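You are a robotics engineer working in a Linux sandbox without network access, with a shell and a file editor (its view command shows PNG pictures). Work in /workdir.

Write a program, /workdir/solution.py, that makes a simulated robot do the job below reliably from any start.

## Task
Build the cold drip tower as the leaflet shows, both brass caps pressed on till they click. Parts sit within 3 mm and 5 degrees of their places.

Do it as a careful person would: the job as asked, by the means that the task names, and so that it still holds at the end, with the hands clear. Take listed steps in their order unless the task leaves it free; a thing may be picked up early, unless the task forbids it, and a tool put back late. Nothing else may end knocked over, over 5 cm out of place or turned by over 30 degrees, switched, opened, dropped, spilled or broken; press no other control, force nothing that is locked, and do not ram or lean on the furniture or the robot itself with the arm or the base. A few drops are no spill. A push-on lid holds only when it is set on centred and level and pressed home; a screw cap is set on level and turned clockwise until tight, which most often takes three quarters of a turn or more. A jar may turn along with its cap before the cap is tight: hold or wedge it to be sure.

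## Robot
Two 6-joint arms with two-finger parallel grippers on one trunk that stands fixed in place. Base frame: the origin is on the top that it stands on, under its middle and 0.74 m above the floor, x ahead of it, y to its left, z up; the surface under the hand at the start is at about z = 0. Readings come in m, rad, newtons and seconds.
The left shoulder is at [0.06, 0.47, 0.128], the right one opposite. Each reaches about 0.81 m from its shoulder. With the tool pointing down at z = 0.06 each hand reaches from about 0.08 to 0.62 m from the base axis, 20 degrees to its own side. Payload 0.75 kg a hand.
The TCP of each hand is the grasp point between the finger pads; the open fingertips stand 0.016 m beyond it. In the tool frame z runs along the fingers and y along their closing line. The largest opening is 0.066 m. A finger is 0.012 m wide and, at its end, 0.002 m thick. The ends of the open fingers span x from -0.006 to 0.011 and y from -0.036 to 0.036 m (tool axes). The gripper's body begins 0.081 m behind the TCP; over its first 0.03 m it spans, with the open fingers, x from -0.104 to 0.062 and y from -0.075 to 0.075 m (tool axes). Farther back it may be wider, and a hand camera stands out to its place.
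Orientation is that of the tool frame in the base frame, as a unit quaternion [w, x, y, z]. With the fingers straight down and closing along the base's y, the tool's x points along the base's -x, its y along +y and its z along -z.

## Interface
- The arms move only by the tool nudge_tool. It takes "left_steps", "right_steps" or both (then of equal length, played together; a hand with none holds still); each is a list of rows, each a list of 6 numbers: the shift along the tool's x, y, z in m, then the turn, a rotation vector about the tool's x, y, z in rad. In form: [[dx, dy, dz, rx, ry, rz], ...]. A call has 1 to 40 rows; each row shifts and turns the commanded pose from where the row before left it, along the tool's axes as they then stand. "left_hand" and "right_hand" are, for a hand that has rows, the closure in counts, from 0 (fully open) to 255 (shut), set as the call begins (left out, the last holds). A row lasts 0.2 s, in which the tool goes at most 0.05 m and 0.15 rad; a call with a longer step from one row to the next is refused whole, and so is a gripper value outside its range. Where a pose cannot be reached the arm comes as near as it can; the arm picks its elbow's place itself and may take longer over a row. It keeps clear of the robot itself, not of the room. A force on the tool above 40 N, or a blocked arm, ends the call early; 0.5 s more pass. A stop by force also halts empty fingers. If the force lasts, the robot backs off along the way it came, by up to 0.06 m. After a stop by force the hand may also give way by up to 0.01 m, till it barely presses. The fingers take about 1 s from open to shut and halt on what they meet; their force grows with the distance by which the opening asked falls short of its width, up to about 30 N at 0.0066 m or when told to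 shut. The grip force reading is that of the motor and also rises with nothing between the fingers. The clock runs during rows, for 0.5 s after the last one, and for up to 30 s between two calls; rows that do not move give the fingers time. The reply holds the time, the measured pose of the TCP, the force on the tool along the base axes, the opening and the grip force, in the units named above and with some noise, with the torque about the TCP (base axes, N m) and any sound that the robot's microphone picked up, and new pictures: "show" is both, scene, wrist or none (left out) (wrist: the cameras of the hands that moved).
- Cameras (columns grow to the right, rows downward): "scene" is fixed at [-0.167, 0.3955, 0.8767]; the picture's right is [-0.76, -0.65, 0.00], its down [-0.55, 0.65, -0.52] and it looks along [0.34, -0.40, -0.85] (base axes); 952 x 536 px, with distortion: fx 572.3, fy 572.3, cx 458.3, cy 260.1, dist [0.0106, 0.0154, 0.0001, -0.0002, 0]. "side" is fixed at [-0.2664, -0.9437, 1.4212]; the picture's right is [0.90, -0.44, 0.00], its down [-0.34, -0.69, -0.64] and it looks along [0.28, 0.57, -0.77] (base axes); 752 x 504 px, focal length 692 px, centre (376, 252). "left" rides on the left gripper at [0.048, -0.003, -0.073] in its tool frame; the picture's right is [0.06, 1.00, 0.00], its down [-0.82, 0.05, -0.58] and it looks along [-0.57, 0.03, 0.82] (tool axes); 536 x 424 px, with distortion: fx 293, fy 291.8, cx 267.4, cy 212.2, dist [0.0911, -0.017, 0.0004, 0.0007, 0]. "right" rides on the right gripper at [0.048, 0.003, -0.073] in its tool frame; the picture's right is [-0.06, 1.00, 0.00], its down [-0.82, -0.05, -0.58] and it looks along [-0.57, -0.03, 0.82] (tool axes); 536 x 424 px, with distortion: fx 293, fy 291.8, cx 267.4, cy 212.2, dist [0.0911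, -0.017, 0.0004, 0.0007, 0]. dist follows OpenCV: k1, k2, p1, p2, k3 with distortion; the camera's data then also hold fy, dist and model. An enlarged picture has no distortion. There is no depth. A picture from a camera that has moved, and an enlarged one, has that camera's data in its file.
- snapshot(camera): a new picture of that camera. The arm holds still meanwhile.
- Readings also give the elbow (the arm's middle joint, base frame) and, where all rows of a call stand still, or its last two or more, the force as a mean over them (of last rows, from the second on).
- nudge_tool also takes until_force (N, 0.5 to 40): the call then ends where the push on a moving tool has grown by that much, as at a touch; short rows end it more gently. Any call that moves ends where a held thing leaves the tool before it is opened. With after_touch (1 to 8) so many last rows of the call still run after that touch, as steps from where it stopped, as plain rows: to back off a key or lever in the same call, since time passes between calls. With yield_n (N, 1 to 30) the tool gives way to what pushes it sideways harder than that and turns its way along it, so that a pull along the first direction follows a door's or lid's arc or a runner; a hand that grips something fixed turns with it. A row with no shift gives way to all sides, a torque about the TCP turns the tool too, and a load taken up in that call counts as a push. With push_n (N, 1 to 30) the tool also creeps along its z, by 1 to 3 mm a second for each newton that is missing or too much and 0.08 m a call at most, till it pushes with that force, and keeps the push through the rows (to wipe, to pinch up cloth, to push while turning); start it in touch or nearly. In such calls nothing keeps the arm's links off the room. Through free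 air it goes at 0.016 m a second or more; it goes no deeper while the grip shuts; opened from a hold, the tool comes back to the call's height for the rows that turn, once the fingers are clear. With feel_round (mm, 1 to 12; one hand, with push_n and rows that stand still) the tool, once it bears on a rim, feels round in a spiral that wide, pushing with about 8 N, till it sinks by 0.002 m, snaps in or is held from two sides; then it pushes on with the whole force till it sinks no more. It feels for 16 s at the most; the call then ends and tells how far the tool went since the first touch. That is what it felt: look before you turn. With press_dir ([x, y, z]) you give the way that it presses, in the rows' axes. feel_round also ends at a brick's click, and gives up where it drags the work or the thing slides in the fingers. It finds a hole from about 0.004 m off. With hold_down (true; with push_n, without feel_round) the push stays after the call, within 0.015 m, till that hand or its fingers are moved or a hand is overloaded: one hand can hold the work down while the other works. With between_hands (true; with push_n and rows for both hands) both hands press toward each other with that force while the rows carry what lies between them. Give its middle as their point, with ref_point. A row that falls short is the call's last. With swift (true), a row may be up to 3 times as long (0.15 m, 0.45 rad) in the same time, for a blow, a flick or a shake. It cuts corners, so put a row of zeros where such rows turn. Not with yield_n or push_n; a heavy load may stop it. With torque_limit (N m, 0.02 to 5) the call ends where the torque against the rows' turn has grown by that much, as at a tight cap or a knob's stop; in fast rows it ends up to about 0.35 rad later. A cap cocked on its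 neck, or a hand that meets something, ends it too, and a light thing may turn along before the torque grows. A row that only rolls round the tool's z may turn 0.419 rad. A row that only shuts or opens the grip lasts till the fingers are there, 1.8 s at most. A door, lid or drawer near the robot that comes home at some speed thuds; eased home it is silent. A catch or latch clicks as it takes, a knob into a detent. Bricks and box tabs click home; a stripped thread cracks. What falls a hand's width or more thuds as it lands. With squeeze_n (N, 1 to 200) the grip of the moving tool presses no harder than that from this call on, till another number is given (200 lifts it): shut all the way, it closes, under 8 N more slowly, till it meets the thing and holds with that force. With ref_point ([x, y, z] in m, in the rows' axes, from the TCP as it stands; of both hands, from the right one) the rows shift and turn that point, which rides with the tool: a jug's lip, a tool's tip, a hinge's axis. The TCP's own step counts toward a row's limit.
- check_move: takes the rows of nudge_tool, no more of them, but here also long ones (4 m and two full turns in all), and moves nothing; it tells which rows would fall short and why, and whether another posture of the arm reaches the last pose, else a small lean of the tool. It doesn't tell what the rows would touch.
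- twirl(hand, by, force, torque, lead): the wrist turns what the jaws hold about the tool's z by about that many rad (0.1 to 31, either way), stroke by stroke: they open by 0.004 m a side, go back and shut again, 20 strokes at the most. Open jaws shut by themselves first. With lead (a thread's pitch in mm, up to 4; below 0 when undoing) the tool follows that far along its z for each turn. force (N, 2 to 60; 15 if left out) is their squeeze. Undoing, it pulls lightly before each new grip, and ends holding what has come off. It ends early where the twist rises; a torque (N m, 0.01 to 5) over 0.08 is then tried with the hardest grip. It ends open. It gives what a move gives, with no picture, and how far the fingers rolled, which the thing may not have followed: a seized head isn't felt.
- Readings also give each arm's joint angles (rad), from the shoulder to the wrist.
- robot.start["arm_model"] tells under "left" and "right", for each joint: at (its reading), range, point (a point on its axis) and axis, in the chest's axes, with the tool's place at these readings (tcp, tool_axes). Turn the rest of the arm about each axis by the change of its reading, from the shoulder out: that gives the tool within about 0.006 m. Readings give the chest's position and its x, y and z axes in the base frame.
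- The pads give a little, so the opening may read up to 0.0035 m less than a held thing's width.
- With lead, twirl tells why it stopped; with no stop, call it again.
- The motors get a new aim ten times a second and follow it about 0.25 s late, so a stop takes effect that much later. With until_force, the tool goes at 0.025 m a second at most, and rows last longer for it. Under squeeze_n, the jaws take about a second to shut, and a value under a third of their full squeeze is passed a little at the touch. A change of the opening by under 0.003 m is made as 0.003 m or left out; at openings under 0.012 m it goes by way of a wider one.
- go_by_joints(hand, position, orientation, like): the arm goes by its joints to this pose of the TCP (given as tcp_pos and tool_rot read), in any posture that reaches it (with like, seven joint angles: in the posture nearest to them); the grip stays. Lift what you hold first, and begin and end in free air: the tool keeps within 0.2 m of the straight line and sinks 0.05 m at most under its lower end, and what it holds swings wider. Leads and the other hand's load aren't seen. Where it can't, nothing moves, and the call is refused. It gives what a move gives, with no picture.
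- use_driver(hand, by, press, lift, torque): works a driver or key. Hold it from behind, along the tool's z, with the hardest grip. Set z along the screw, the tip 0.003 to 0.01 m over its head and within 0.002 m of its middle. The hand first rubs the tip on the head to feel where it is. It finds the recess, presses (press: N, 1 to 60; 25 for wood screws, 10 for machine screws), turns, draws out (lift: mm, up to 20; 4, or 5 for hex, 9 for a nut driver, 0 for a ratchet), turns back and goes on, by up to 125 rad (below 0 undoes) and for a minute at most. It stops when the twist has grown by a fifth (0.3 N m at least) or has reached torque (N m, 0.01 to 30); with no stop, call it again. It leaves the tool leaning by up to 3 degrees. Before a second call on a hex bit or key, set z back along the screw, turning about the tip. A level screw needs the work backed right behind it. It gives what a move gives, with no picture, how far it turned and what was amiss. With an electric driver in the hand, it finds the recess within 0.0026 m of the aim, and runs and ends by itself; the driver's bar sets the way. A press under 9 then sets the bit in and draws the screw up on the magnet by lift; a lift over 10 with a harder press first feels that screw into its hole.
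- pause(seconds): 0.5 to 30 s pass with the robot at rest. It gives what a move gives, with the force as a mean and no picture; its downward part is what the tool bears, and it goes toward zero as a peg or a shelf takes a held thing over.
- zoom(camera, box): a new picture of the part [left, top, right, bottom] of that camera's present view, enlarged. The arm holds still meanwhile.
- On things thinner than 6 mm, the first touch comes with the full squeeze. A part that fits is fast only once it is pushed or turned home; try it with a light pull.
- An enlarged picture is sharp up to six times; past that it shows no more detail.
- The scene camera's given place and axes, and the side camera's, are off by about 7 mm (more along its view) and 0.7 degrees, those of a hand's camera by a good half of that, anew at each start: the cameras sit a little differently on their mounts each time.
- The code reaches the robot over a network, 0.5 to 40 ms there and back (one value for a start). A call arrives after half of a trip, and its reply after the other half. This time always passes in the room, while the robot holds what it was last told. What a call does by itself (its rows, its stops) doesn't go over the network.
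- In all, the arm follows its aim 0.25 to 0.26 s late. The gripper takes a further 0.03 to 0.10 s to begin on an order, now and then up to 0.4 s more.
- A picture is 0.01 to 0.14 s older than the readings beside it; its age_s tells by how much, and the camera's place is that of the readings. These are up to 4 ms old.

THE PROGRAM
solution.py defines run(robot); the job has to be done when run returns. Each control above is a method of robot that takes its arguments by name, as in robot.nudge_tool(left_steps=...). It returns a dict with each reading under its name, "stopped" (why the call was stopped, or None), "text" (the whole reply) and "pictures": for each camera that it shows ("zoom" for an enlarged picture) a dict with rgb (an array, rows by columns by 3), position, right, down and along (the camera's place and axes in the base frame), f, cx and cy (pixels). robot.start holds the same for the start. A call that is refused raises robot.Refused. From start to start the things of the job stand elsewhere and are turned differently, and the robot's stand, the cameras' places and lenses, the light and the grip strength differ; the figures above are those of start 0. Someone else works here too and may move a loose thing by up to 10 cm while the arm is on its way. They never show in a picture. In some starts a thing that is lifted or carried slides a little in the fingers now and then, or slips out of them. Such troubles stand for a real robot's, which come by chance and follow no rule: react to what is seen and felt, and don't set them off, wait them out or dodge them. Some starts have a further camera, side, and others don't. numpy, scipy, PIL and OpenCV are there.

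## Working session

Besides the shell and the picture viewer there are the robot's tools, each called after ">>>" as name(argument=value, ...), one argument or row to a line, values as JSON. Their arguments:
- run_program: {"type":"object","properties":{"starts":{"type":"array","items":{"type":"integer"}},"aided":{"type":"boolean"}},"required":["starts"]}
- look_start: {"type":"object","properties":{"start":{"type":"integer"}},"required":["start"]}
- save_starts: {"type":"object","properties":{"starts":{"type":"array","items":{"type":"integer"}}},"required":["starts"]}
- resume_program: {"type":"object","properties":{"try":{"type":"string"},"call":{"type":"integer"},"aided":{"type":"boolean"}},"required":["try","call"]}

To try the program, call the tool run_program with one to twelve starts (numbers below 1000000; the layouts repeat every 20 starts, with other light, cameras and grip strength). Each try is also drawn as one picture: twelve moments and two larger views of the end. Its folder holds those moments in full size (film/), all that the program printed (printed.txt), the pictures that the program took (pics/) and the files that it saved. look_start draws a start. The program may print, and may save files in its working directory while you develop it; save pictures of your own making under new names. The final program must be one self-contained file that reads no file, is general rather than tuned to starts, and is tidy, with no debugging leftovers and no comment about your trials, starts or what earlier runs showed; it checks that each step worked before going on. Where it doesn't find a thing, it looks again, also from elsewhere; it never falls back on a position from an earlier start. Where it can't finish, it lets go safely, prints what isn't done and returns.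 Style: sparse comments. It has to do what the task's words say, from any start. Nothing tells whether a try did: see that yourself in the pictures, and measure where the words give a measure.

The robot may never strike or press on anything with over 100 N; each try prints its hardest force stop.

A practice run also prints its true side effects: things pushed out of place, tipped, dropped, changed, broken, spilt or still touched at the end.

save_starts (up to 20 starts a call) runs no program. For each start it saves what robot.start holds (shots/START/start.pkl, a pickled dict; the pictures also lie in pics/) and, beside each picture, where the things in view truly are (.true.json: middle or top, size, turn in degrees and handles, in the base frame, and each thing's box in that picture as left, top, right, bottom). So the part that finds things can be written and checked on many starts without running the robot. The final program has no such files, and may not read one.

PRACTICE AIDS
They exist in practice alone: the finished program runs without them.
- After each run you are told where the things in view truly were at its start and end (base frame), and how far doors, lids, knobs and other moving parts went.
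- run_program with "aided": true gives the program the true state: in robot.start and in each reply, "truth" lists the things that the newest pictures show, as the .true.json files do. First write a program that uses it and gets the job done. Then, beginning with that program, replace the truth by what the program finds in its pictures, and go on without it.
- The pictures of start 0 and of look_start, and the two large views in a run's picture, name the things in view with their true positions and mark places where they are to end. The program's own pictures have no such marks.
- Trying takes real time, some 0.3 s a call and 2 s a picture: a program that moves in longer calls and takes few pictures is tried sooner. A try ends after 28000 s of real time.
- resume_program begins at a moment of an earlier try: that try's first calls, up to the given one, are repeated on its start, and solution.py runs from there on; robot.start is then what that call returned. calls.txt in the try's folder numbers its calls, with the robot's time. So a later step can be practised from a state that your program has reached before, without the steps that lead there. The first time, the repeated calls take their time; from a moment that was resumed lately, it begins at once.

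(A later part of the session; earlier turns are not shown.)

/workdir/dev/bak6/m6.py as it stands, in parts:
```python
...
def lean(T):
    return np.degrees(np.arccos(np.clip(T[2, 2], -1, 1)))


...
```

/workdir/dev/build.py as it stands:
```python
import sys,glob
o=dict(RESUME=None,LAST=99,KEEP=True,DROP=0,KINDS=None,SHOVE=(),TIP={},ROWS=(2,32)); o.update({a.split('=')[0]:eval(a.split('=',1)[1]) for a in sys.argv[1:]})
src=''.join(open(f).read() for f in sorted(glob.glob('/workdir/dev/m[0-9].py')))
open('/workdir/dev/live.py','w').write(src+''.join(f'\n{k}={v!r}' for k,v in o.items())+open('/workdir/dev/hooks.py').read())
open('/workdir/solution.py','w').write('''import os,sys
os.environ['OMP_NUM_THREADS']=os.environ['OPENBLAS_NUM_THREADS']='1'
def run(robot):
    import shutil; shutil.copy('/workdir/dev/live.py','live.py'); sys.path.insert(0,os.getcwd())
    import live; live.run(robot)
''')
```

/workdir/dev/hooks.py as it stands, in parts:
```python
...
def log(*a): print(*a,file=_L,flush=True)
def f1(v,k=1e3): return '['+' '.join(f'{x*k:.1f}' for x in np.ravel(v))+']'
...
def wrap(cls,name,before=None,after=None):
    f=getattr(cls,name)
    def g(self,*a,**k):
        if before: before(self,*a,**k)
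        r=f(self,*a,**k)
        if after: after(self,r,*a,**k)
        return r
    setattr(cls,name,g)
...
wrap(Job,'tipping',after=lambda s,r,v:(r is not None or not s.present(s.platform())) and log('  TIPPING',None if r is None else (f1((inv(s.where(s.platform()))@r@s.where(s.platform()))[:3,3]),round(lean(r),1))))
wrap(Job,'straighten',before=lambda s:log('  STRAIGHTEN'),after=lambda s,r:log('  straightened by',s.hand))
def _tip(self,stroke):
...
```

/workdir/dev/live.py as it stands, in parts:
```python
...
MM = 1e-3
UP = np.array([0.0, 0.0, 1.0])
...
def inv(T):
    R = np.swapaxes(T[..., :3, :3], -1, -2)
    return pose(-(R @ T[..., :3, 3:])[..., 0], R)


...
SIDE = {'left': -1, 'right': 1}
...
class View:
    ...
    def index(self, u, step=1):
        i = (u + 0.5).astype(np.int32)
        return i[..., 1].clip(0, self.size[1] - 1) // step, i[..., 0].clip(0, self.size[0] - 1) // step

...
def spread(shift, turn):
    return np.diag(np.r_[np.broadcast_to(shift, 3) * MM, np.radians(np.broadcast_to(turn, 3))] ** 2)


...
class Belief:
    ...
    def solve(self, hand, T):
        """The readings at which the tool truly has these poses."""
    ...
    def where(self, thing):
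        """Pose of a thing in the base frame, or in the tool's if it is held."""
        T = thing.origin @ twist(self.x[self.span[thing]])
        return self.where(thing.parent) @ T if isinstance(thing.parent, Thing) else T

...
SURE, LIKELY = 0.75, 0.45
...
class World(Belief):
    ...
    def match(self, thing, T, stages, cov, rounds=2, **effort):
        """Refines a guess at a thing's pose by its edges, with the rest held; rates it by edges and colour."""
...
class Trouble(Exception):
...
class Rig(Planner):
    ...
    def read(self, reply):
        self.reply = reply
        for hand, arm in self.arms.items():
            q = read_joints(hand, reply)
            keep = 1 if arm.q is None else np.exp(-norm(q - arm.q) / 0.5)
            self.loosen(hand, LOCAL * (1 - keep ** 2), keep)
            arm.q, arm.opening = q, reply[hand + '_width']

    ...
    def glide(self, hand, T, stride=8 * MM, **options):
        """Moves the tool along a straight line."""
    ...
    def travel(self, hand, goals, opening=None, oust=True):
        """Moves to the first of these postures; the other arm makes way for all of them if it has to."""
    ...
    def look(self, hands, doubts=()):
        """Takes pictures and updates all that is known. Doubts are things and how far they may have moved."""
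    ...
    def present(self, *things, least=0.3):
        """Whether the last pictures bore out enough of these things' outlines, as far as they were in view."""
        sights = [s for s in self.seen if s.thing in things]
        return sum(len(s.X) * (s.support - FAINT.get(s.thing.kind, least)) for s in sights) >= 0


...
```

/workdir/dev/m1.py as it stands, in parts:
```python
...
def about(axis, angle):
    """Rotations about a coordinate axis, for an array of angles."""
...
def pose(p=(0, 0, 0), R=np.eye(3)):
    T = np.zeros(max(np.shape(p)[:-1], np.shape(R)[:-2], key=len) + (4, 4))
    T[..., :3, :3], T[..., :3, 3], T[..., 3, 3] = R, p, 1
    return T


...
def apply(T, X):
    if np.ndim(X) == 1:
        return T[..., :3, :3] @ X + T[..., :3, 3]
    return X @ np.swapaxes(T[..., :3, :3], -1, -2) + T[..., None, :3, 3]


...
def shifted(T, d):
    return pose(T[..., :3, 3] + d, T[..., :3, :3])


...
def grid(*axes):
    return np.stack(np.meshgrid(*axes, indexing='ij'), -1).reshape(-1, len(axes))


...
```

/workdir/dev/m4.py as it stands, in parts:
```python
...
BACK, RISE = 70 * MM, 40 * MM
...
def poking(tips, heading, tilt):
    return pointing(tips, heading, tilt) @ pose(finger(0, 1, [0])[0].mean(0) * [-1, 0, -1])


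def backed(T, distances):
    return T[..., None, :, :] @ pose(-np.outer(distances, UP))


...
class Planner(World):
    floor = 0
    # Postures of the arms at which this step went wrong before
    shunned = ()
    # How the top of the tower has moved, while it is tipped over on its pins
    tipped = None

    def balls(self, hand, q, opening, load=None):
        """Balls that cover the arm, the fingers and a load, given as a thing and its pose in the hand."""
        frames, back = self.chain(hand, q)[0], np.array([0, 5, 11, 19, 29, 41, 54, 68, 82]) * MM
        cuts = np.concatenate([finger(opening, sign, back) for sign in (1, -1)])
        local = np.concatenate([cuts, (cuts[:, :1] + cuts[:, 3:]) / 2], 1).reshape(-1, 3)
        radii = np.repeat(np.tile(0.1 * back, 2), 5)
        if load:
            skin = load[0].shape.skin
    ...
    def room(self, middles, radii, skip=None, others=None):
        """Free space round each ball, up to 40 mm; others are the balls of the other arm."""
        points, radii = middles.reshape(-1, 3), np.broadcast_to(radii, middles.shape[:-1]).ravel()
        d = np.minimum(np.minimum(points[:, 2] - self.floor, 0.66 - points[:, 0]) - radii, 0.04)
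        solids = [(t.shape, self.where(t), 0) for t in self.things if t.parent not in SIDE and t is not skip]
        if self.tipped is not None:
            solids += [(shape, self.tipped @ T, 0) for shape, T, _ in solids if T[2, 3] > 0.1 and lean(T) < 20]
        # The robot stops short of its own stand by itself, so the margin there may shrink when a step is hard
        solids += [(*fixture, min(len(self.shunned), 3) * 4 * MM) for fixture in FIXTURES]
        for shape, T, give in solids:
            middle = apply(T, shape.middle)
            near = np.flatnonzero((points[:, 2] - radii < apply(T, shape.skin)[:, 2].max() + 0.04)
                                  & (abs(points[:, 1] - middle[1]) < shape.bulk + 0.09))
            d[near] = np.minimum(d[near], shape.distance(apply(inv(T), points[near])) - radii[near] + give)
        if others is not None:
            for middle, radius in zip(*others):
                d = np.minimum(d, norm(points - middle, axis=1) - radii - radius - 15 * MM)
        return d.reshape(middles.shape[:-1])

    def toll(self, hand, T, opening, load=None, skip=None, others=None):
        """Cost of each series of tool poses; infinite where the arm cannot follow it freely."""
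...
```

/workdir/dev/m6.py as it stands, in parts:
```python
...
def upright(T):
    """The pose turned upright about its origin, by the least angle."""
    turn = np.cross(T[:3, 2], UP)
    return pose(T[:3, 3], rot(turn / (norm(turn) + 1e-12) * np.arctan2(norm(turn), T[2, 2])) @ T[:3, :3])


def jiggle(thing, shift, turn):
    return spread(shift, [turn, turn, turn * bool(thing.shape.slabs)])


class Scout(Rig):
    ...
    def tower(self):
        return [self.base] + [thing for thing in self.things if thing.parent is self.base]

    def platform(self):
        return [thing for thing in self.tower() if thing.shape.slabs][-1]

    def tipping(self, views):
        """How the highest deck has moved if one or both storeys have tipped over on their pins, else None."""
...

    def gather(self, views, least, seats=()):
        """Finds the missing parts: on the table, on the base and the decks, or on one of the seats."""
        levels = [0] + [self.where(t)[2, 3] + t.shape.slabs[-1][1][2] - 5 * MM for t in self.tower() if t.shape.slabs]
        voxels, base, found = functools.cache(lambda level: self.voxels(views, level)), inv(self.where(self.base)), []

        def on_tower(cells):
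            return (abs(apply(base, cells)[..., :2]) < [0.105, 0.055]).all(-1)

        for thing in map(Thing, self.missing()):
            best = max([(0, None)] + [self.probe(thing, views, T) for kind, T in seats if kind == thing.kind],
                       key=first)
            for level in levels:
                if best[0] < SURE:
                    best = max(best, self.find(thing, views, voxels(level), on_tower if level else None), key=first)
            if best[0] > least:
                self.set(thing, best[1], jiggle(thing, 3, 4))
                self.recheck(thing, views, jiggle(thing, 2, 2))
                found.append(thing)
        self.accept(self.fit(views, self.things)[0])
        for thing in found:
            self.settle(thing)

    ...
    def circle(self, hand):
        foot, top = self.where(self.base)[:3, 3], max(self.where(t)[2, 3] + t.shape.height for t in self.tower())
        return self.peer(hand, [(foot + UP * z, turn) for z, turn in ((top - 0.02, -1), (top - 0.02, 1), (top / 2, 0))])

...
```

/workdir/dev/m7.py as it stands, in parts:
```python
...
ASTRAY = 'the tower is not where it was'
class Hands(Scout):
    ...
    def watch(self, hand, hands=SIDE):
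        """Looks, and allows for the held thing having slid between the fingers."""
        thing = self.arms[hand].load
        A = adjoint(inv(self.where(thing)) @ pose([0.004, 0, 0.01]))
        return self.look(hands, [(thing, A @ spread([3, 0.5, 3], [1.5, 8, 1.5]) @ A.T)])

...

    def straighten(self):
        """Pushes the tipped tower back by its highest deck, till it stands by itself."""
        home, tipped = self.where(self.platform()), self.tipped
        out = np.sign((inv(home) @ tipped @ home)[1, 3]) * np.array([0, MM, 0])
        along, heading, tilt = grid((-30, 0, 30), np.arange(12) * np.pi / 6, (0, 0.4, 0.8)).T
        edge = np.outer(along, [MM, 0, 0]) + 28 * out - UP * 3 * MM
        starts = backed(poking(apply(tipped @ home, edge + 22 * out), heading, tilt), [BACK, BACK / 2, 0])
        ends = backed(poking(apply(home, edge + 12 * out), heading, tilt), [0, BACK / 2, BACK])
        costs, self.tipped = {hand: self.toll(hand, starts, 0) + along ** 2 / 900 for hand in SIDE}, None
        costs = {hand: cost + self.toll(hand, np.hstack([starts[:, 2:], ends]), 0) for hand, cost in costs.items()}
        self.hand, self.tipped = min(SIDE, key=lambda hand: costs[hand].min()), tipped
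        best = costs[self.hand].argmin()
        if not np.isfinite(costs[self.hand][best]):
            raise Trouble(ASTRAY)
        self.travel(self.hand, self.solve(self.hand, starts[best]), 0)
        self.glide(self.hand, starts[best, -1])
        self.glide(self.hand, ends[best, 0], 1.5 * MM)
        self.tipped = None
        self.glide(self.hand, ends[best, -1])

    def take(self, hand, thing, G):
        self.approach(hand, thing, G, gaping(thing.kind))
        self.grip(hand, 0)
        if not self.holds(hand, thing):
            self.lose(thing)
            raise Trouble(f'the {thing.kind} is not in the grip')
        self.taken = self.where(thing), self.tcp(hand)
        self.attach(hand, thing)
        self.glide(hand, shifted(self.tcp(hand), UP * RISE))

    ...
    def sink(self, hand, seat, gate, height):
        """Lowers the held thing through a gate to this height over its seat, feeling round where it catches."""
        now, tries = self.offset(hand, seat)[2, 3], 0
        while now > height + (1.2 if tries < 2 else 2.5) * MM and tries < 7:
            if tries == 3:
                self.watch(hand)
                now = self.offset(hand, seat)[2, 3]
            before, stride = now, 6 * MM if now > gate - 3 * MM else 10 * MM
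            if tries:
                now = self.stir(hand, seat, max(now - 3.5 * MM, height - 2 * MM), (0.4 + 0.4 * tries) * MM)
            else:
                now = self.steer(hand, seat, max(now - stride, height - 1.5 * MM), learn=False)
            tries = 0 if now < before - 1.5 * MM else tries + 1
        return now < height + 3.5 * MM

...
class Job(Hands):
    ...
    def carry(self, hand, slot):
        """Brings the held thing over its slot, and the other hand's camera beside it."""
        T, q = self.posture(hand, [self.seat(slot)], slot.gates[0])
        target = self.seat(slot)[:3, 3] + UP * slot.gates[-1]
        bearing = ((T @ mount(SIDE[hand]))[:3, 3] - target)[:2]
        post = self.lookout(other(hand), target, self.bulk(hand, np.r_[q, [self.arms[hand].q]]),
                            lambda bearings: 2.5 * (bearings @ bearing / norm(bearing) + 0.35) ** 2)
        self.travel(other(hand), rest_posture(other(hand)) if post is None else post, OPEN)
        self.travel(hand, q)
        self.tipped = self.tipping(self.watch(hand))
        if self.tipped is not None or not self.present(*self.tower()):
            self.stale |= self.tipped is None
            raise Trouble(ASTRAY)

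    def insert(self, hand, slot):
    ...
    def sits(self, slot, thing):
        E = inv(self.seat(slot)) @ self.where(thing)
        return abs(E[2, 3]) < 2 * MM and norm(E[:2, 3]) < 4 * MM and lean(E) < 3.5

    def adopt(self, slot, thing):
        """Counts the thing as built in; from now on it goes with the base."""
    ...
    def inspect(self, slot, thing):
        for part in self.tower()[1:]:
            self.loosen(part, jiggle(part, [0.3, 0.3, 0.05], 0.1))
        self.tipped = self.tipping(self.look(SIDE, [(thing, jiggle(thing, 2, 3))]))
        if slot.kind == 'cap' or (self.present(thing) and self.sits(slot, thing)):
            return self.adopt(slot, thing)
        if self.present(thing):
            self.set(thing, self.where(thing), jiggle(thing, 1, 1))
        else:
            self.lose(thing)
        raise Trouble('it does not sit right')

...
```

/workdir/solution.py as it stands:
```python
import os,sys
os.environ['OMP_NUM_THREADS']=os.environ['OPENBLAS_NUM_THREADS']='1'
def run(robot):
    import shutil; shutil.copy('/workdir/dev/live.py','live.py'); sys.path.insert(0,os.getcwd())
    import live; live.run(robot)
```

```bash
cd /workdir; grep -vE "glide gap|steer|stir" runs/045_start147/log.txt | cut -c1-230 | head -70
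```

```text
  TIPPED BY HOOK [-0.0 -1.0 -0.0] 344
 take right glass at [271.5 -200.9 10.8] lean 0 tilt 0.50
  look 68 c346 t527  r:glass0.49 r:palepo0.12
  look 69 c348 t530  r:glass0.47 r:palepo0.11
  gripped width 57.0 force 23.1 inhand [28.4 -0.0 50.6] ax [-27.4 0.0 -50.3]
  look 70 c356 t543  inhand [28.3 -0.4 50.7] ax [-27.3 0.4 -50.4] off [-0.7 -0.3 50.6] [-0.6 -0.0] l:deck0.08 l:deck0.05 l:blackl0.06 l:glass0.26 l:chambe0.04 l:palepo0.06 l:cap0.02 l:cap0.03 r:peg0.13 r:deck0.04 r:blackl0.13 r:gl
  TIPPING None
  TROUBLE the tower is not where it was
  look 71 c359 t549  inhand [28.3 -0.3 50.6] ax [-27.3 0.4 -50.4] off [-0.4 -0.1 120.2] [-0.4 -0.0] r:peg0.11 r:glass0.53
  look 72 c361 t554  inhand [28.5 -0.3 50.7] ax [-27.3 0.4 -50.4] r:glass0.48
  look 73 c366 t561  r:glass0.50 r:palepo0.20
 RESCAN []
  look 74 c370 t570  r:glass0.44 r:palepo0.06
  look 75 c372 t574  
  look 76 c374 t578  r:whitel0.22 r:glass0.39 r:chambe0.05 r:palepo0.05
  look 77 c376 t580  r:board0.05 r:deck0.18 r:deck0.25 r:whitel0.09 r:blackl0.04 r:darkpo0.11 r:darkpo0.13 r:glass0.69 r:chambe0.07 r:palepo0.02 r:palepo0.11 r:cap0.05
  look 78 c378 t583  r:board0.16 r:deck0.10 r:deck0.18 r:whitel0.18 r:blackl0.06 r:darkpo0.23 r:glass0.86 r:chambe0.04 r:plunge0.06 r:palepo0.05 r:palepo0.09 r:cap0.10 r:cap0.03
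  look 79 c380 t587  r:deck0.08 r:deck0.12 r:blackl0.02 r:glass0.54 r:chambe0.07 r:palepo0.01 r:cap0.05 r:carafe0.13
  look 80 c382 t590  r:deck0.13 r:deck0.16 r:darkpo0.22 r:glass0.44 r:palepo0.11 r:cap0.14
  look 81 c384 t594  r:deck0.15 r:deck0.09 r:blackl0.14 r:glass0.43 r:chambe0.10 r:plunge0.12 r:palepo0.03 r:cap0.08
  look 82 c386 t598  r:deck0.07 r:whitel0.09 r:darkpo0.17 r:darkpo0.21 r:glass0.44 r:palepo0.07
  look 83 c388 t601  r:peg0.24 r:darkpo0.22 r:glass0.39
  look 84 c390 t603  r:darkpo0.22 r:glass0.37
 rescanned; missing [] [('blue lid', '[284.9 -382.7 9.8]', 1), ('glass', '[271.8 -200.2 10.3]', 0), ('needle', '[397.9 -162.2 10.6]', 0)]
 take right glass at [271.8 -200.2 10.3] lean 0 tilt 0.50
  look 85 c392 t611  r:blackl0.15 r:darkpo0.24 r:glass0.51 r:chambe0.07 r:palepo0.08 r:palepo0.14 r:cap0.00
  look 86 c394 t614  r:deck0.13 r:blackl0.11 r:darkpo0.23 r:darkpo0.22 r:glass0.55 r:chambe0.11 r:palepo0.13 r:palepo0.13
  gripped width 57.3 force 22.9 inhand [28.6 -0.0 50.7] ax [-27.5 0.0 -50.3]
  look 87 c403 t627  inhand [29.6 -0.1 50.9] ax [-27.7 0.2 -50.2] off [-2.7 -3.2 49.0] [-0.1 0.9] l:deck0.12 l:deck0.09 l:blackl0.02 l:glass0.28 l:chambe0.05 l:palepo0.17 l:palepo0.10 l:cap0.09 l:cap0.10 r:peg0.04 r:deck0.04 r:gla
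  TIPPING None
  TROUBLE the tower is not where it was
  look 88 c406 t633  inhand [29.5 -0.2 50.9] ax [-27.7 0.3 -50.2] off [-3.8 -2.4 118.3] [0.1 0.9] r:peg0.19 r:glass0.49
  look 89 c408 t637  inhand [29.6 -0.1 51.0] ax [-27.7 0.2 -50.2] r:glass0.48
  look 90 c413 t644  r:glass0.51 r:palepo0.10
 RESCAN []
  look 91 c417 t653  r:glass0.48
  look 92 c419 t658  
  look 93 c421 t662  r:glass0.36 r:chambe0.01 r:palepo0.08
  look 94 c423 t664  r:board0.19 r:deck0.11 r:whitel0.12 r:blackl0.04 r:darkpo0.06 r:darkpo0.17 r:glass0.65 r:chambe0.12 r:palepo0.03 r:palepo0.07 r:cap0.04
  look 95 c425 t667  r:board0.09 r:deck0.22 r:blackl0.09 r:glass0.80 r:chambe0.12 r:plunge0.00 r:palepo0.04 r:palepo0.10 r:cap0.05 r:cap0.04
  look 96 c427 t671  r:deck0.10 r:deck0.10 r:whitel0.02 r:blackl0.02 r:darkpo0.20 r:glass0.54 r:chambe0.04 r:palepo0.00 r:cap0.08
  look 97 c429 t675  r:deck0.11 r:glass0.46 r:carafe0.12
  look 98 c431 t678  r:deck0.18 r:deck0.12 r:whitel0.20 r:blackl0.12 r:darkpo0.16 r:glass0.39 r:chambe0.06 r:plunge0.10 r:palepo0.02 r:palepo0.17 r:cap0.12 r:cap0.04
  look 99 c433 t681  r:deck0.10 r:deck0.08 r:whitel0.12 r:blackl0.06 r:glass0.42 r:chambe0.05 r:palepo0.16
  look 100 c435 t684  r:glass0.41
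  look 101 c437 t686  r:darkpo0.24 r:glass0.38
 rescanned; missing [] [('blue lid', '[284.8 -382.8 9.7]', 1), ('glass', '[271.5 -198.2 10.5]', 0), ('needle', '[397.8 -162.2 10.5]', 0)]
 take right glass at [271.5 -198.2 10.5] lean 0 tilt 0.50
  look 102 c439 t696  r:glass0.50 r:palepo0.14
  look 103 c441 t698  r:glass0.49 r:palepo0.12
  gripped width 57.1 force 22.6 inhand [29.5 -0.0 50.9] ax [-27.5 0.0 -50.3]
  look 104 c449 t713  inhand [28.7 0.0 50.7] ax [-27.6 0.1 -50.2] off [1.2 0.1 50.8] [-0.5 0.3] l:deck0.06 l:deck0.00 l:blackl0.04 l:glass0.31 l:chambe0.02 l:palepo0.07 l:palepo0.03 l:cap0.06 l:cap0.02 r:peg0.12 r:deck0.04 r:glass
  TIPPING None
  TROUBLE the tower is not where it was
  look 105 c452 t719  inhand [28.8 -0.0 50.6] ax [-27.7 0.2 -50.2] off [4.2 1.5 119.4] [-1.1 0.3] r:peg0.10 r:peg0.13 r:deck0.21 r:glass0.48 r:cap0.05
  look 106 c454 t724  inhand [28.9 -0.1 50.6] ax [-27.7 0.2 -50.2] r:peg0.01 r:blackl0.10 r:darkpo0.09 r:darkpo0.16 r:glass0.50 r:chambe0.08 r:palepo0.02 r:palepo0.15
  look 107 c459 t732  r:blackl0.19 r:darkpo0.24 r:glass0.51 r:chambe0.12 r:palepo0.04 r:palepo0.10 r:cap0.02
 RESCAN []
  look 108 c463 t742  r:deck0.10 r:glass0.50
  look 109 c465 t747  r:peg0.24 r:glass0.31
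  look 110 c467 t750  r:glass0.37
  look 111 c469 t753  r:board0.02 r:peg0.20 r:deck0.08 r:deck0.12 r:whitel0.15 r:blackl0.03 r:darkpo0.20 r:darkpo0.24 r:glass0.61 r:chambe0.03 r:palepo0.01 r:palepo0.15 r:cap0.04
  look 112 c471 t756  r:board0.19 r:deck0.22 r:whitel0.14 r:blackl0.08 r:glass0.86 r:chambe0.03 r:plunge0.03 r:palepo0.05 r:cap0.06 r:cap0.04
  look 113 c473 t759  r:deck0.08 r:whitel0.10 r:blackl0.15 r:darkpo0.12 r:darkpo0.10 r:glass0.57 r:chambe0.12 r:palepo0.04 r:palepo0.00 r:cap0.05
  look 114 c475 t763  r:deck0.19 r:deck0.12 r:darkpo0.12 r:glass0.47 r:palepo0.10
  look 115 c477 t767  r:deck0.19 r:deck0.13 r:whitel0.23 r:blackl0.14 r:glass0.42 r:chambe0.11 r:plunge0.20 r:palepo0.05 r:cap0.05
  look 116 c479 t769  r:deck0.08 r:deck0.10 r:whitel0.17 r:blackl0.07 r:darkpo0.19 r:glass0.47 r:chambe0.03 r:palepo0.07
  look 117 c481 t772  r:deck0.13 r:whitel0.11 r:darkpo0.23 r:glass0.41
  look 118 c483 t774  r:glass0.39
 rescanned; missing [] [('blue lid', '[284.7 -382.5 9.8]', 1), ('glass', '[271.8 -198.3 10.4]', 0), ('needle', '[397.6 -162.2 10.6]', 0)]
```

```bash
cd /workdir/dev; python3 - <<'E'
s=open('hooks.py').read()
s=s.replace("wrap(Job,'straighten',before","""def _dump(s,views):
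    if STOP and not s.present(s.platform()):
        r=s.robot; s.robot=None; s.reply={k:v for k,v in s.reply.items() if k!='pictures'}; pickle.dump((s,views),open('tip.pkl','wb')); s.robot=r; raise StopIteration
wrap(Job,'tipping',before=_dump)
wrap(Job,'straighten',before""")
open('hooks.py','w').write(s)
s=open('build.py').read().replace("TIP={}","TIP={},STOP=False"); open('build.py','w').write(s)
E
python3 build.py KEEP=False "RESUME=('/workdir/runs/042_start147/state13.pkl',339)" "TIP={13:26,15:30}" STOP=True
```

```text
(no output)
```

>>> resume_program(
  try="042_start147",
  call=339,
)

```text
start 147: the program ran to its end; ended at 541 s after 16 calls; force stops 0; side effects: drip bowl is still touched; picture: runs/046_start147/film.png
truly, at the start (base frame, m): drip tower base middle [0.298, -0.017, 0.017], turned 143.0 degrees; long dark post middle [0.368, 0.33, 0.064], turned -90.0 degrees; short pale post middle [0.368, -0.31, 0.057], turned -90.0 degrees; wooden deck middle [0.427, 0.346, 0.015], turned 91.0 degrees; long dark post middle [0.368, 0.27, 0.064], turned -90.0 degrees; short pale post middle [0.368, -0.37, 0.057], turned -90.0 degrees; wooden deck middle [0.436, -0.305, 0.015], turned -90.0 degrees; glass carafe middle [0.325, 0.155, 0.04], turned 25.0 degrees; white carafe lid middle [0.234, 0.179, 0.017], turned 115.0 degrees; amber coffee chamber middle [0.293, 0.325, 0.037], turned -90.0 degrees; filter plunger middle [0.31, 0.259, 0.037], turned 57.0 degrees; black chamber lid middle [0.204, 0.311, 0.017], turned 116.0 degrees; blue water glass middle [0.271, -0.197, 0.04], turned 139.0 degrees; drip needle middle [0.397, -0.158, 0.051], turned 27.0 degrees; blue lid middle [0.286, -0.379, 0.017], turned 11.0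 degrees; brass cap middle [0.436, 0.142, 0.021], turned -90.0 degrees
truly, at the end (base frame, m): drip tower base middle [0.298, -0.017, 0.017], turned 143.0 degrees; long dark post middle [0.349, -0.069, 0.075], turned -111.0 degrees; short pale post middle [0.334, -0.09, 0.159], turned -54.0 degrees; wooden deck middle [0.269, -0.057, 0.185], turned 143.0 degrees; long dark post middle [0.234, 0.017, 0.075], turned -118.0 degrees; short pale post middle [0.218, -0.004, 0.159], turned -20.0 degrees; wooden deck middle [0.287, -0.033, 0.109], turned 143.0 degrees; glass carafe middle [0.298, -0.018, 0.044], turned 3.0 degrees; white carafe lid middle [0.298, -0.019, 0.075], turned 127.0 degrees; amber coffee chamber middle [0.284, -0.037, 0.129], turned -132.0 degrees; filter plunger middle [0.281, -0.041, 0.144], turned 70.0 degrees; black chamber lid middle [0.281, -0.042, 0.156], turned -166.0 degrees; blue water glass middle [0.297, -0.018, 0.263], turned -175.0 degrees; drip needle middle [0.397, -0.158, 0.051], turned 27.0 degrees; blue lid middle [0.286, -0.379, 0.017], turned 11.0 degrees; brass cap middle [0.207, -0.018, 0.2], turned -100.0 degrees
```

View /workdir/runs/045_start147/l070.jpg

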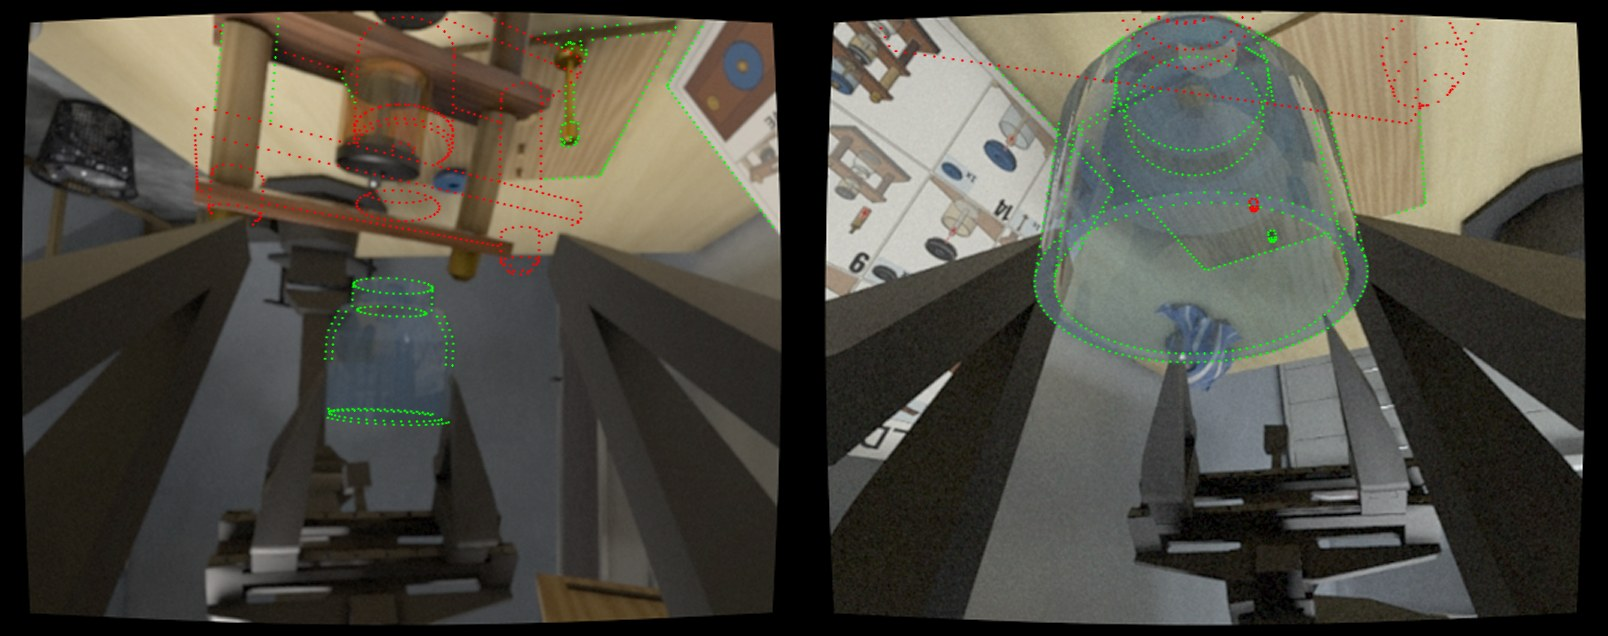

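```bash
cd /workdir/dev; python3 - <<'E'
import re
def sub(f,a,b):
    s=open(f).read(); assert s.count(a)==1,(f,a,s.count(a)); open(f,'w').write(s.replace(a,b))
def cut(f,a,b,new):
    s=open(f).read(); i=s.index(a); j=s.index(b,i); open(f,'w').write(s[:i]+new+s[j:])
sub('m4.py',"""    # How the top of the tower has moved, while it is tipped over on its pins
    tipped = None
""","""    # Ways in which the top of the tower may have moved, by tipping over on its pins
    sways = ()
""")
sub('m4.py',"""        if self.tipped is not None:
            solids += [(shape, self.tipped @ T, 0) for shape, T, _ in solids if T[2, 3] > 0.1 and lean(T) < 20]
""","""        solids += [(shape, M @ T, 0) for M in self.sways for shape, T, _ in solids if T[2, 3] > 0.1 and lean(T) < 20]
""")
cut('m6.py',"    def platform(self):","    def gather(",'''    def stands(self):
        """Whether the last pictures showed the tower in its place; if not, either storey may have tipped."""
        if self.present(*self.tower()):
            return True
        base = self.where(self.base)
        self.stale = True
        self.sways = [base @ hinge(20, side * lower) @ hinge(114, side * upper) @ inv(base)
                      for side in (-1, 1) for lower, upper in ((0.18, 0), (0, 0.18), (0.21, 0.2))]
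        return False

    def sway(self, deck):
        """Looks round the tower and tells how this deck has tipped with it, or None."""
        views = [view for hand in SIDE for view in self.circle(hand)]
        stages, home = self.stages(deck, views), self.where(deck)
        rating, T = max((self.match(deck, M @ home, stages, spread([3, 5, 3], [3, 1, 1]), 3)
                         for M in [np.eye(4), *self.sways]), key=first)
        return T @ inv(home) if rating > LIKELY and lean(T) > 5 else None

''')
sub('m6.py',"""def jiggle(thing""","""def hinge(height, angle):
    \"\"\"How posts that stand at this height move when they tip over the edges of their feet.\"\"\"
    edge = np.array([0, -11 * np.sign(angle), height]) * MM
    return pose(edge, about(0, angle)) @ pose(-edge)


def jiggle(thing""")
cut('m7.py',"    def straighten(self):","    def take(",'''    def straighten(self):
        """If the tower has tipped, pushes it back by its highest deck till it stands by itself."""
        deck = [thing for thing in self.tower() if thing.shape.slabs][-1]
        M, self.sways = None if deck is self.base else self.sway(deck), ()
        if M is None:
            return
        home = self.where(deck)
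        out = np.sign((inv(home) @ M @ home)[1, 3]) * np.array([0, MM, 0])
        along, heading, tilt = grid((-30, 0, 30), np.arange(12) * np.pi / 6, (0, 0.4, 0.8)).T
        edge = np.outer(along, [MM, 0, 0]) + 28 * out - UP * 3 * MM
        entries = backed(poking(apply(M @ home, edge + 22 * out), heading, tilt), [BACK, BACK / 2, 0])
        exits = backed(poking(apply(home, edge + 12 * out), heading, tilt), [0, BACK / 2, BACK])
        costs = np.array([self.toll(hand, np.hstack([entries[:, 2:], exits]), 0) for hand in SIDE])
        self.sways = [M]
        costs += [self.toll(hand, entries, 0) + abs(along) / 30 for hand in SIDE]
        if not np.isfinite(costs).any():
            raise Trouble(ASTRAY)
        k, best = np.unravel_index(costs.argmin(), costs.shape)
        hand = self.hand = list(SIDE)[k]
        self.travel(hand, self.solve(hand, entries[best]), 0)
        self.glide(hand, entries[best, -1])
        self.glide(hand, exits[best, 0], 1.5 * MM)
        self.glide(hand, exits[best, -1])
        self.sways = ()

''')
sub('m7.py',"""        self.tipped = self.tipping(self.watch(hand))
        if self.tipped is not None or not self.present(*self.tower()):
            self.stale |= self.tipped is None
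            raise Trouble(ASTRAY)
""","""        self.watch(hand)
        if not self.stands():
            raise Trouble(ASTRAY)
""")
sub('m7.py',"        return self.look(hands, [(thing, A @","        self.look(hands, [(thing, A @")
sub('m7.py',"""        self.tipped = self.tipping(self.look(SIDE, [(thing, jiggle(thing, 2, 3))]))
        if slot.kind == 'cap' or (self.present(thing) and self.sits(slot, thing)):
            return self.adopt(slot, thing)
        if self.present(thing):
""","""        self.look(SIDE, [(thing, jiggle(thing, 2, 3))])
        seen = self.stands() and self.present(thing)
        if slot.kind == 'cap' or (seen and self.sits(slot, thing)):
            return self.adopt(slot, thing)
        if seen:
""")
sub('m7.py',"""        if self.tipped is not None:
            self.straighten()""","""        if self.sways:
            self.straighten()""")
s=open('hooks.py').read()
s=re.sub(r"wrap\(Job,'tipping',after=.*\n","wrap(Job,'sway',after=lambda s,r,d:log('  SWAY',None if r is None else (f1((inv(s.where(d))@r@s.where(d))[:3,3]),round(lean(r),1))))\nwrap(Job,'stands',after=lambda s,r:r or log('  NOT STANDING'))\nwrap(Job,'match',after=lambda s,r,t,*a,**k:s.sways and log('    match',round(r[0],2),f1(r[1][:3,3]),round(lean(r[1]),1)))\nJob.platform=lambda s:[t for t in s.tower() if t.shape.slabs][-1]\n",s)
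i=s.index("def _dump(s,views)"); j=s.index("wrap(Job,'straighten',before"); s=s[:i]+s[j:]
open('hooks.py','w').write(s)
E
python3 build.py KEEP=False "RESUME=('/workdir/runs/042_start147/state13.pkl',339)" "TIP={13:26,15:30}"; python3 -c "import live"; rm -f log.txt
```

```text
(no output)
```

>>> resume_program(
  try="042_start147",
  call=339,
)

```text
start 147: the program ran to its end; ended at 1076 s after 281 calls; force stops 0; side effects: none; picture: runs/047_start147/film.png
truly, at the start (base frame, m): drip tower base middle [0.298, -0.017, 0.017], turned 143.0 degrees; long dark post middle [0.368, 0.33, 0.064], turned -90.0 degrees; short pale post middle [0.368, -0.31, 0.057], turned -90.0 degrees; wooden deck middle [0.427, 0.346, 0.015], turned 91.0 degrees; long dark post middle [0.368, 0.27, 0.064], turned -90.0 degrees; short pale post middle [0.368, -0.37, 0.057], turned -90.0 degrees; wooden deck middle [0.436, -0.305, 0.015], turned -90.0 degrees; glass carafe middle [0.325, 0.155, 0.04], turned 25.0 degrees; white carafe lid middle [0.234, 0.179, 0.017], turned 115.0 degrees; amber coffee chamber middle [0.293, 0.325, 0.037], turned -90.0 degrees; filter plunger middle [0.31, 0.259, 0.037], turned 57.0 degrees; black chamber lid middle [0.204, 0.311, 0.017], turned 116.0 degrees; blue water glass middle [0.271, -0.197, 0.04], turned 139.0 degrees; drip needle middle [0.397, -0.158, 0.051], turned 27.0 degrees; blue lid middle [0.286, -0.379, 0.017], turned 11.0 degrees; brass cap middle [0.436, 0.142, 0.021], turned -90.0 degrees
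truly, at the end (base frame, m): drip tower base middle [0.298, -0.017, 0.017], turned 143.0 degrees; long dark post middle [0.364, -0.05, 0.075], turned -111.0 degrees; short pale post middle [0.384, -0.023, 0.157], turned -53.0 degrees; wooden deck middle [0.335, 0.032, 0.181], turned 143.0 degrees; long dark post middle [0.248, 0.036, 0.075], turned -116.0 degrees; short pale post middle [0.268, 0.063, 0.157], turned -21.0 degrees; wooden deck middle [0.312, 0.001, 0.109], turned 143.0 degrees; glass carafe middle [0.298, -0.018, 0.044], turned 3.0 degrees; white carafe lid middle [0.298, -0.019, 0.075], turned 127.0 degrees; amber coffee chamber middle [0.315, 0.005, 0.128], turned -132.0 degrees; filter plunger middle [0.319, 0.01, 0.143], turned 71.0 degrees; black chamber lid middle [0.32, 0.012, 0.155], turned -167.0 degrees; blue water glass middle [0.342, 0.042, 0.201], turned -164.0 degrees; drip needle middle [0.353, 0.056, 0.201], turned 18.0 degrees; blue lid middle [0.287, -0.378, 0.017], turned 15.0 degrees; brass cap middle [0.282, 0.081, 0.196], turned -99.0 degrees
glass: the tower is not where it was
glass: the tower is not where it was
blue lid: the tower is not where it was
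blue lid: the tower is not where it was
blue lid: the tower is not where it was
blue lid: the tower is not where it was
Not in place: dark post, deck, chamber, plunger, black lid, pale post, pale post, deck, cap, cap, glass, needle, blue lid
```

```bash
cd /workdir; grep -vE "glide gap|steer|stir|  look" $(ls -d runs/*start147 | tail -1)/log.txt | cut -c1-200 | head -70
```

```text
  TIPPED BY HOOK [-0.0 -1.0 -0.0] 344
 take right glass at [271.5 -200.9 10.8] lean 0 tilt 0.50
  gripped width 57.0 force 23.0 inhand [28.5 -0.0 50.7] ax [-27.7 0.0 -50.2]
  NOT STANDING
  TROUBLE the tower is not where it was
  STRAIGHTEN
    match 0.25 [289.9 -36.8 100.2] 1.5
    match 0.08 [312.6 -10.5 100.5] 11.3
    match 0.15 [298.6 -27.5 109.5] 4.8
    match 0.1 [308.2 -12.9 100.4] 25.0
    match 0.46 [289.1 -35.0 104.5] 12.0
    match 0.46 [289.4 -34.8 104.4] 12.4
    match 0.22 [289.5 -35.3 109.0] 21.6
  SWAY ('[-0.7 -17.7 1.1]', np.float64(11.9))
  straightened by right
 RESCAN []
 rescanned; missing [] [('blue lid', '[284.8 -382.7 9.6]', 1), ('glass', '[271.6 -200.1 10.4]', 0), ('needle', '[397.9 -162.0 10.8]', 0)]
 take right glass at [271.6 -200.1 10.4] lean 0 tilt 0.50
  gripped width 57.3 force 23.0 inhand [30.2 -0.0 50.7] ax [-27.6 0.0 -50.2]
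  NOT STANDING
  TROUBLE the tower is not where it was
  STRAIGHTEN
    match 0.58 [291.3 -33.3 104.4] 9.9
    match 0.04 [311.2 -10.5 101.2] 11.7
    match 0.17 [296.4 -25.0 108.4] 7.5
    match 0.06 [308.6 -8.6 103.4] 24.0
    match 0.57 [291.2 -33.3 104.5] 10.1
    match 0.53 [291.0 -32.4 104.5] 11.3
    match 0.21 [290.1 -34.9 106.9] 21.9
  SWAY ('[0.6 -14.1 1.0]', np.float64(9.4))
  straightened by right
 RESCAN []
 rescanned; missing [] [('blue lid', '[284.7 -382.7 9.7]', 1), ('glass', '[272.7 -199.8 10.5]', 0), ('needle', '[397.8 -162.1 10.5]', 0)]
 take right glass at [272.7 -199.8 10.5] lean 0 tilt 0.50
  gripped width 56.9 force 22.7 inhand [29.6 -0.0 50.6] ax [-27.6 0.0 -50.2]
   centred [-0.3 0.1 0.5]
 SITS True glass [-0.2 -0.3 0.7] 0.1 0.45
FILL 14 needle call 497 cpu 59
 take right needle at [397.9 -162.0 10.8] lean 0 tilt 0.50
  gripped width 11.8 force 23.1 inhand [41.9 0.0 75.6] ax [-27.6 -0.0 -50.2]
 SITS True needle [0.2 -0.6 0.6] 0.1 0.54
FILL 15 blue lid call 527 cpu 68
  TIPPED BY HOOK [0.0 1.0 0.0] 532
 take right blue lid at [284.9 -382.6 9.5] lean 1 tilt 0.50
  gripped width 56.9 force 22.8 inhand [9.8 -0.0 21.7] ax [-27.5 0.0 -50.3]
  NOT STANDING
  TROUBLE the tower is not where it was
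  STRAIGHTEN
    match 0.11 [301.2 -21.6 102.6] 0.5
    match 0.48 [313.0 -3.4 103.5] 16.4
    match 0.1 [298.3 -22.3 109.6] 11.3
    match 0.5 [312.8 -4.0 103.3] 17.6
    match 0.06 [290.9 -32.5 103.9] 12.2
    match 0.11 [302.1 -20.1 105.2] 8.5
    match 0.11 [289.4 -27.7 107.4] 27.2
  SWAY ('[-0.1 22.1 -0.1]', np.float64(17.6))
  TROUBLE the tower is not where it was
  STRAIGHTEN
    match 0.18 [299.8 -21.1 103.1] 0.7
    match 0.51 [313.5 -3.0 104.3] 16.2
  SWAY ('[0.5 22.8 1.0]', np.float64(16.2))
  TROUBLE the tower is not where it was
  STRAIGHTEN
    match 0.14 [301.9 -20.7 102.7] 3.0
    match 0.54 [313.8 -3.7 103.6] 16.2
  SWAY ('[0.7 22.7 0.3]', np.float64(16.2))
  TROUBLE the tower is not where it was
REVIEW ['dark post', 'deck', 'chamber', 'plunger', 'black lid', 'pale post', 'pale post', 'deck', 'cap', 'cap', 'glass', 'needle', 'blue lid'] caraf0.34 white0.36 dark 0.15 dark 0.32 deck0.18 chamb0.0
FINAL caraf[0.2 -1.0] white[0.4 -1.6] deck[0.0 -0.2] chamb[0.4 -1.5] plung[-0.2 -0.7] black[-0.2 -0.7] deck[0.5 0.0] glass[0.1 0.0] needl[-0.1 -0.3]
```

```bash
cd /workdir/dev; python3 - <<'E'
def sub(f,a,b):
    s=open(f).read(); assert s.count(a)==1,(f,a,s.count(a)); open(f,'w').write(s.replace(a,b))
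sub('m7.py',"deck = [thing for thing in self.tower() if thing.shape.slabs][-1]","deck = max((t for t in self.tower() if t.shape.slabs), key=lambda t: self.where(t)[2, 3])")
sub('m6.py',"((0.18, 0), (0, 0.18), (0.21, 0.2))]","((0.18, 0), (0, 0.2), (0.21, 0.2), (0.27, 0.27))]")
sub('m6.py',"spread([3, 5, 3], [3, 1, 1]), 3)","spread([3, 6, 4], [4, 1, 1]), 3)")
sub('hooks.py',"Job.platform=lambda s:[t for t in s.tower() if t.shape.slabs][-1]","Job.platform=lambda s:max((t for t in s.tower() if t.shape.slabs),key=lambda t:s.where(t)[2,3])")
E
python3 build.py KEEP=False "RESUME=('/workdir/runs/042_start147/state13.pkl',339)" "TIP={13:26,15:30}"
```

```text
(no output)
```

>>> resume_program(
  try="042_start147",
  call=339,
)

```text
start 147: the program ran to its end; ended at 1103 s after 299 calls; force stops 0; side effects: none; picture: runs/048_start147/film.png
truly, at the start (base frame, m): drip tower base middle [0.298, -0.017, 0.017], turned 143.0 degrees; long dark post middle [0.368, 0.33, 0.064], turned -90.0 degrees; short pale post middle [0.368, -0.31, 0.057], turned -90.0 degrees; wooden deck middle [0.427, 0.346, 0.015], turned 91.0 degrees; long dark post middle [0.368, 0.27, 0.064], turned -90.0 degrees; short pale post middle [0.368, -0.37, 0.057], turned -90.0 degrees; wooden deck middle [0.436, -0.305, 0.015], turned -90.0 degrees; glass carafe middle [0.325, 0.155, 0.04], turned 25.0 degrees; white carafe lid middle [0.234, 0.179, 0.017], turned 115.0 degrees; amber coffee chamber middle [0.293, 0.325, 0.037], turned -90.0 degrees; filter plunger middle [0.31, 0.259, 0.037], turned 57.0 degrees; black chamber lid middle [0.204, 0.311, 0.017], turned 116.0 degrees; blue water glass middle [0.271, -0.197, 0.04], turned 139.0 degrees; drip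 needle middle [0.397, -0.158, 0.051], turned 27.0 degrees; blue lid middle [0.286, -0.379, 0.017], turned 11.0 degrees; brass cap middle [0.436, 0.142, 0.021], turned -90.0 degrees
truly, at the end (base frame, m): drip tower base middle [0.298, -0.017, 0.017], turned 143.0 degrees; long dark post middle [0.356, -0.06, 0.074], turned -115.0 degrees; short pale post middle [0.356, -0.059, 0.161], turned -59.0 degrees; wooden deck middle [0.298, -0.017, 0.189], turned 143.0 degrees; long dark post middle [0.24, 0.026, 0.074], turned -115.0 degrees; short pale post middle [0.24, 0.027, 0.161], turned -14.0 degrees; wooden deck middle [0.298, -0.017, 0.109], turned 143.0 degrees; glass carafe middle [0.298, -0.018, 0.044], turned 3.0 degrees; white carafe lid middle [0.298, -0.019, 0.075], turned 127.0 degrees; amber coffee chamber middle [0.298, -0.018, 0.129], turned -132.0 degrees; filter plunger middle [0.297, -0.019, 0.145], turned 70.0 degrees; black chamber lid middle [0.298, -0.019, 0.157], turned -166.0 degrees; blue water glass middle [0.297, -0.017, 0.212], turned 170.0 degrees; drip needle middle [0.297, -0.017, 0.219], turned 27.0 degrees; blue lid middle [0.296, -0.017, 0.243], turned 33.0 degrees; brass cap middle [0.24, 0.027, 0.205], turned -98.0 degrees
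glass: the tower is not where it was
blue lid: the tower is not where it was
blue lid: the tower is not where it was
The tower is built and both caps have clicked.
```

```bash
cd /workdir; grep -vE "glide gap|steer|stir|  look|gripped" $(ls -d runs/*start147 | tail -1)/log.txt | cut -c1-200 | head -70
```

```text
  TIPPED BY HOOK [-0.0 -1.0 -0.0] 344
 take right glass at [271.5 -200.9 10.8] lean 0 tilt 0.50
  NOT STANDING
  TROUBLE the tower is not where it was
  STRAIGHTEN
    match 0.12 [305.1 -14.3 188.9] 2.1
    match 0.89 [323.4 11.3 181.9] 19.5
    match 0.08 [304.9 -7.9 192.0] 12.4
    match 0.83 [323.5 11.1 182.0] 19.4
    match 0.31 [329.1 19.5 179.7] 29.1
    match 0.06 [283.7 -40.7 183.3] 12.9
    match 0.14 [291.9 -25.0 183.0] 16.3
    match 0.03 [266.4 -62.4 186.9] 23.1
    match 0.02 [255.4 -72.9 181.8] 34.5
  SWAY ('[0.1 -40.0 -1.8]', np.float64(19.4))
  straightened by left
 RESCAN []
 rescanned; missing [] [('blue lid', '[284.9 -383.1 9.5]', 0), ('glass', '[272.0 -199.5 10.6]', 0), ('needle', '[398.1 -162.3 10.8]', 0)]
 take right glass at [272.0 -199.5 10.6] lean 0 tilt 0.50
   centred [0.5 -0.2 0.1]
 SITS True glass [0.8 -0.2 0.2] 0.2 0.43
FILL 14 needle call 435 cpu 37
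 take right needle at [398.2 -162.3 10.6] lean 0 tilt 0.50
 SITS True needle [-0.0 -0.7 0.2] 0.3 0.53
FILL 15 blue lid call 464 cpu 44
  TIPPED BY HOOK [0.0 1.0 0.0] 469
 take right blue lid at [285.2 -382.9 9.0] lean 1 tilt 0.50
  NOT STANDING
  TROUBLE the tower is not where it was
  STRAIGHTEN
    match 0.08 [298.2 -21.8 184.5] 5.7
    match 0.04 [313.4 1.7 185.4] 13.1
    match 0.03 [306.7 -10.6 184.9] 15.3
    match 0.02 [326.8 18.7 176.4] 22.6
    match 0.02 [341.5 30.5 180.2] 34.9
    match 0.06 [280.2 -47.2 186.1] 14.2
    match 0.05 [288.9 -36.3 190.7] 11.0
    match 0.5 [267.1 -64.9 178.1] 28.6
    match 0.52 [266.3 -64.4 178.2] 29.3
  SWAY ('[0.4 53.9 -5.4]', np.float64(29.3))
  straightened by right
 RESCAN []
 rescanned; missing [] [('blue lid', '[285.0 -382.6 10.0]', 0)]
 take right blue lid at [285.0 -382.6 10.0] lean 0 tilt 0.50
  NOT STANDING
  TROUBLE the tower is not where it was
  STRAIGHTEN
    match 0.07 [297.4 -22.8 183.7] 4.1
    match 0.03 [322.5 5.6 181.7] 8.8
    match 0.02 [305.8 -11.2 185.5] 13.3
    match 0.03 [323.0 11.9 185.5] 21.6
    match 0.02 [339.2 29.6 181.6] 30.6
    match 0.05 [284.9 -39.4 188.4] 14.7
    match 0.06 [286.3 -38.1 188.4] 12.7
    match 0.45 [265.7 -65.2 177.4] 30.2
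    match 0.47 [265.4 -65.1 177.7] 29.5
  SWAY ('[1.3 54.8 -6.6]', np.float64(29.3))
  straightened by right
 RESCAN []
 rescanned; missing [] [('blue lid', '[285.4 -382.7 10.0]', 0)]
 take right blue lid at [285.4 -382.7 10.0] lean 0 tilt 0.50
 SITS True blue lid [-0.4 -0.6 0.4] 0.2 0.75
REVIEW [] caraf0.57 white0.74 dark 0.57 dark 0.83 deck0.74 chamb0.59 plung0.43 black0.59 pale 0.75 pale 0.69 deck0.60 cap0.65 cap0.53 glass0.43 needl0.54 blue 0.58
FINAL caraf[0.2 -1.0] white[0.5 -2.2] deck[0.4 -0.3] chamb[0.3 -1.3] plung[-0.7 -1.9] black[-0.3 -1.5] deck[0.1 0.4] glass[-0.3 -0.3] needl[-0.4 0.4] blue [-1.2 -0.4]
```

```bash
cd /workdir/dev; python3 - <<'E'
def sub(f,a,b):
    s=open(f).read(); assert s.count(a)==1,(f,a,s.count(a)); open(f,'w').write(s.replace(a,b))
def cut(f,a,b,new):
    s=open(f).read(); i=s.index(a); j=s.index(b,i); open(f,'w').write(s[:i]+new+s[j:])
cut('m7.py',"    def straighten(self):","    def take(",'''    def straighten(self):
        """If the tower has tipped, pushes it back by its highest deck; it stays in doubt till it is seen upright."""
        deck = max((t for t in self.tower() if t.shape.slabs), key=lambda t: self.where(t)[2, 3])
        M, sways, self.sways = None if deck is self.base else self.sway(deck), self.sways, ()
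        if M is None:
            return
        home = self.where(deck)
        out = np.sign((inv(home) @ M @ home)[1, 3]) * np.array([0, 1, 0])
        along, heading, tilt = grid((-30, 0, 30), np.arange(12) * np.pi / 6, (0, 0.4, 0.8)).T
        edge = np.outer(along, [1, 0, 0]) + 28 * out - 3 * UP
        entries = backed(poking(apply(M @ home, (edge + 22 * out) * MM), heading, tilt), [BACK, BACK / 2, 0])
        exits = backed(poking(apply(home, (edge + 12 * out) * MM), heading, tilt), [0, BACK / 2, BACK])
        costs = np.array([self.toll(hand, np.hstack([entries[:, 2:], exits]), 0) for hand in SIDE])
        try:
            self.sways = [M]
            costs += [self.toll(hand, entries, 0) + abs(along) / 30 for hand in SIDE]
            if not np.isfinite(costs).any():
                raise Trouble(ASTRAY)
            k, best = np.unravel_index(costs.argmin(), costs.shape)
            hand = self.hand = list(SIDE)[k]
            self.travel(hand, self.solve(hand, entries[best]), 0)
            self.glide(hand, entries[best, -1])
            self.sways = ()
            slack = self.room(*self.balls(hand, self.solve(hand, exits[best, 0]), 0)).min()
            self.glide(hand, shifted(exits[best, 0], -slack * home[:3, :3] @ out), 1.5 * MM)
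            self.glide(hand, exits[best, -1])
        finally:
            self.sways = sways

''')
sub('m7.py',"""        if self.sways:
            self.straighten()""","""        if self.sways:
            return self.straighten()""")
sub('m6.py',"if rating > LIKELY and lean(T) > 5 else None","if rating > 0.3 and lean(T) > 5 else None")
sub('hooks.py',"wrap(Job,'match',after=lambda s,r,t,*a,**k:s.sways and log(","wrap(Job,'match',after=lambda s,r,t,*a,**k:s.sways and r[0]>0.2 and log(")
E
python3 build.py KEEP=False DROP=1 "KINDS=['cap']" "ROWS=(2,16)" "TIP={14:28}" LAST=15; python3 -c "import live"; rm -f log.txt
```

```text
(no output)
```

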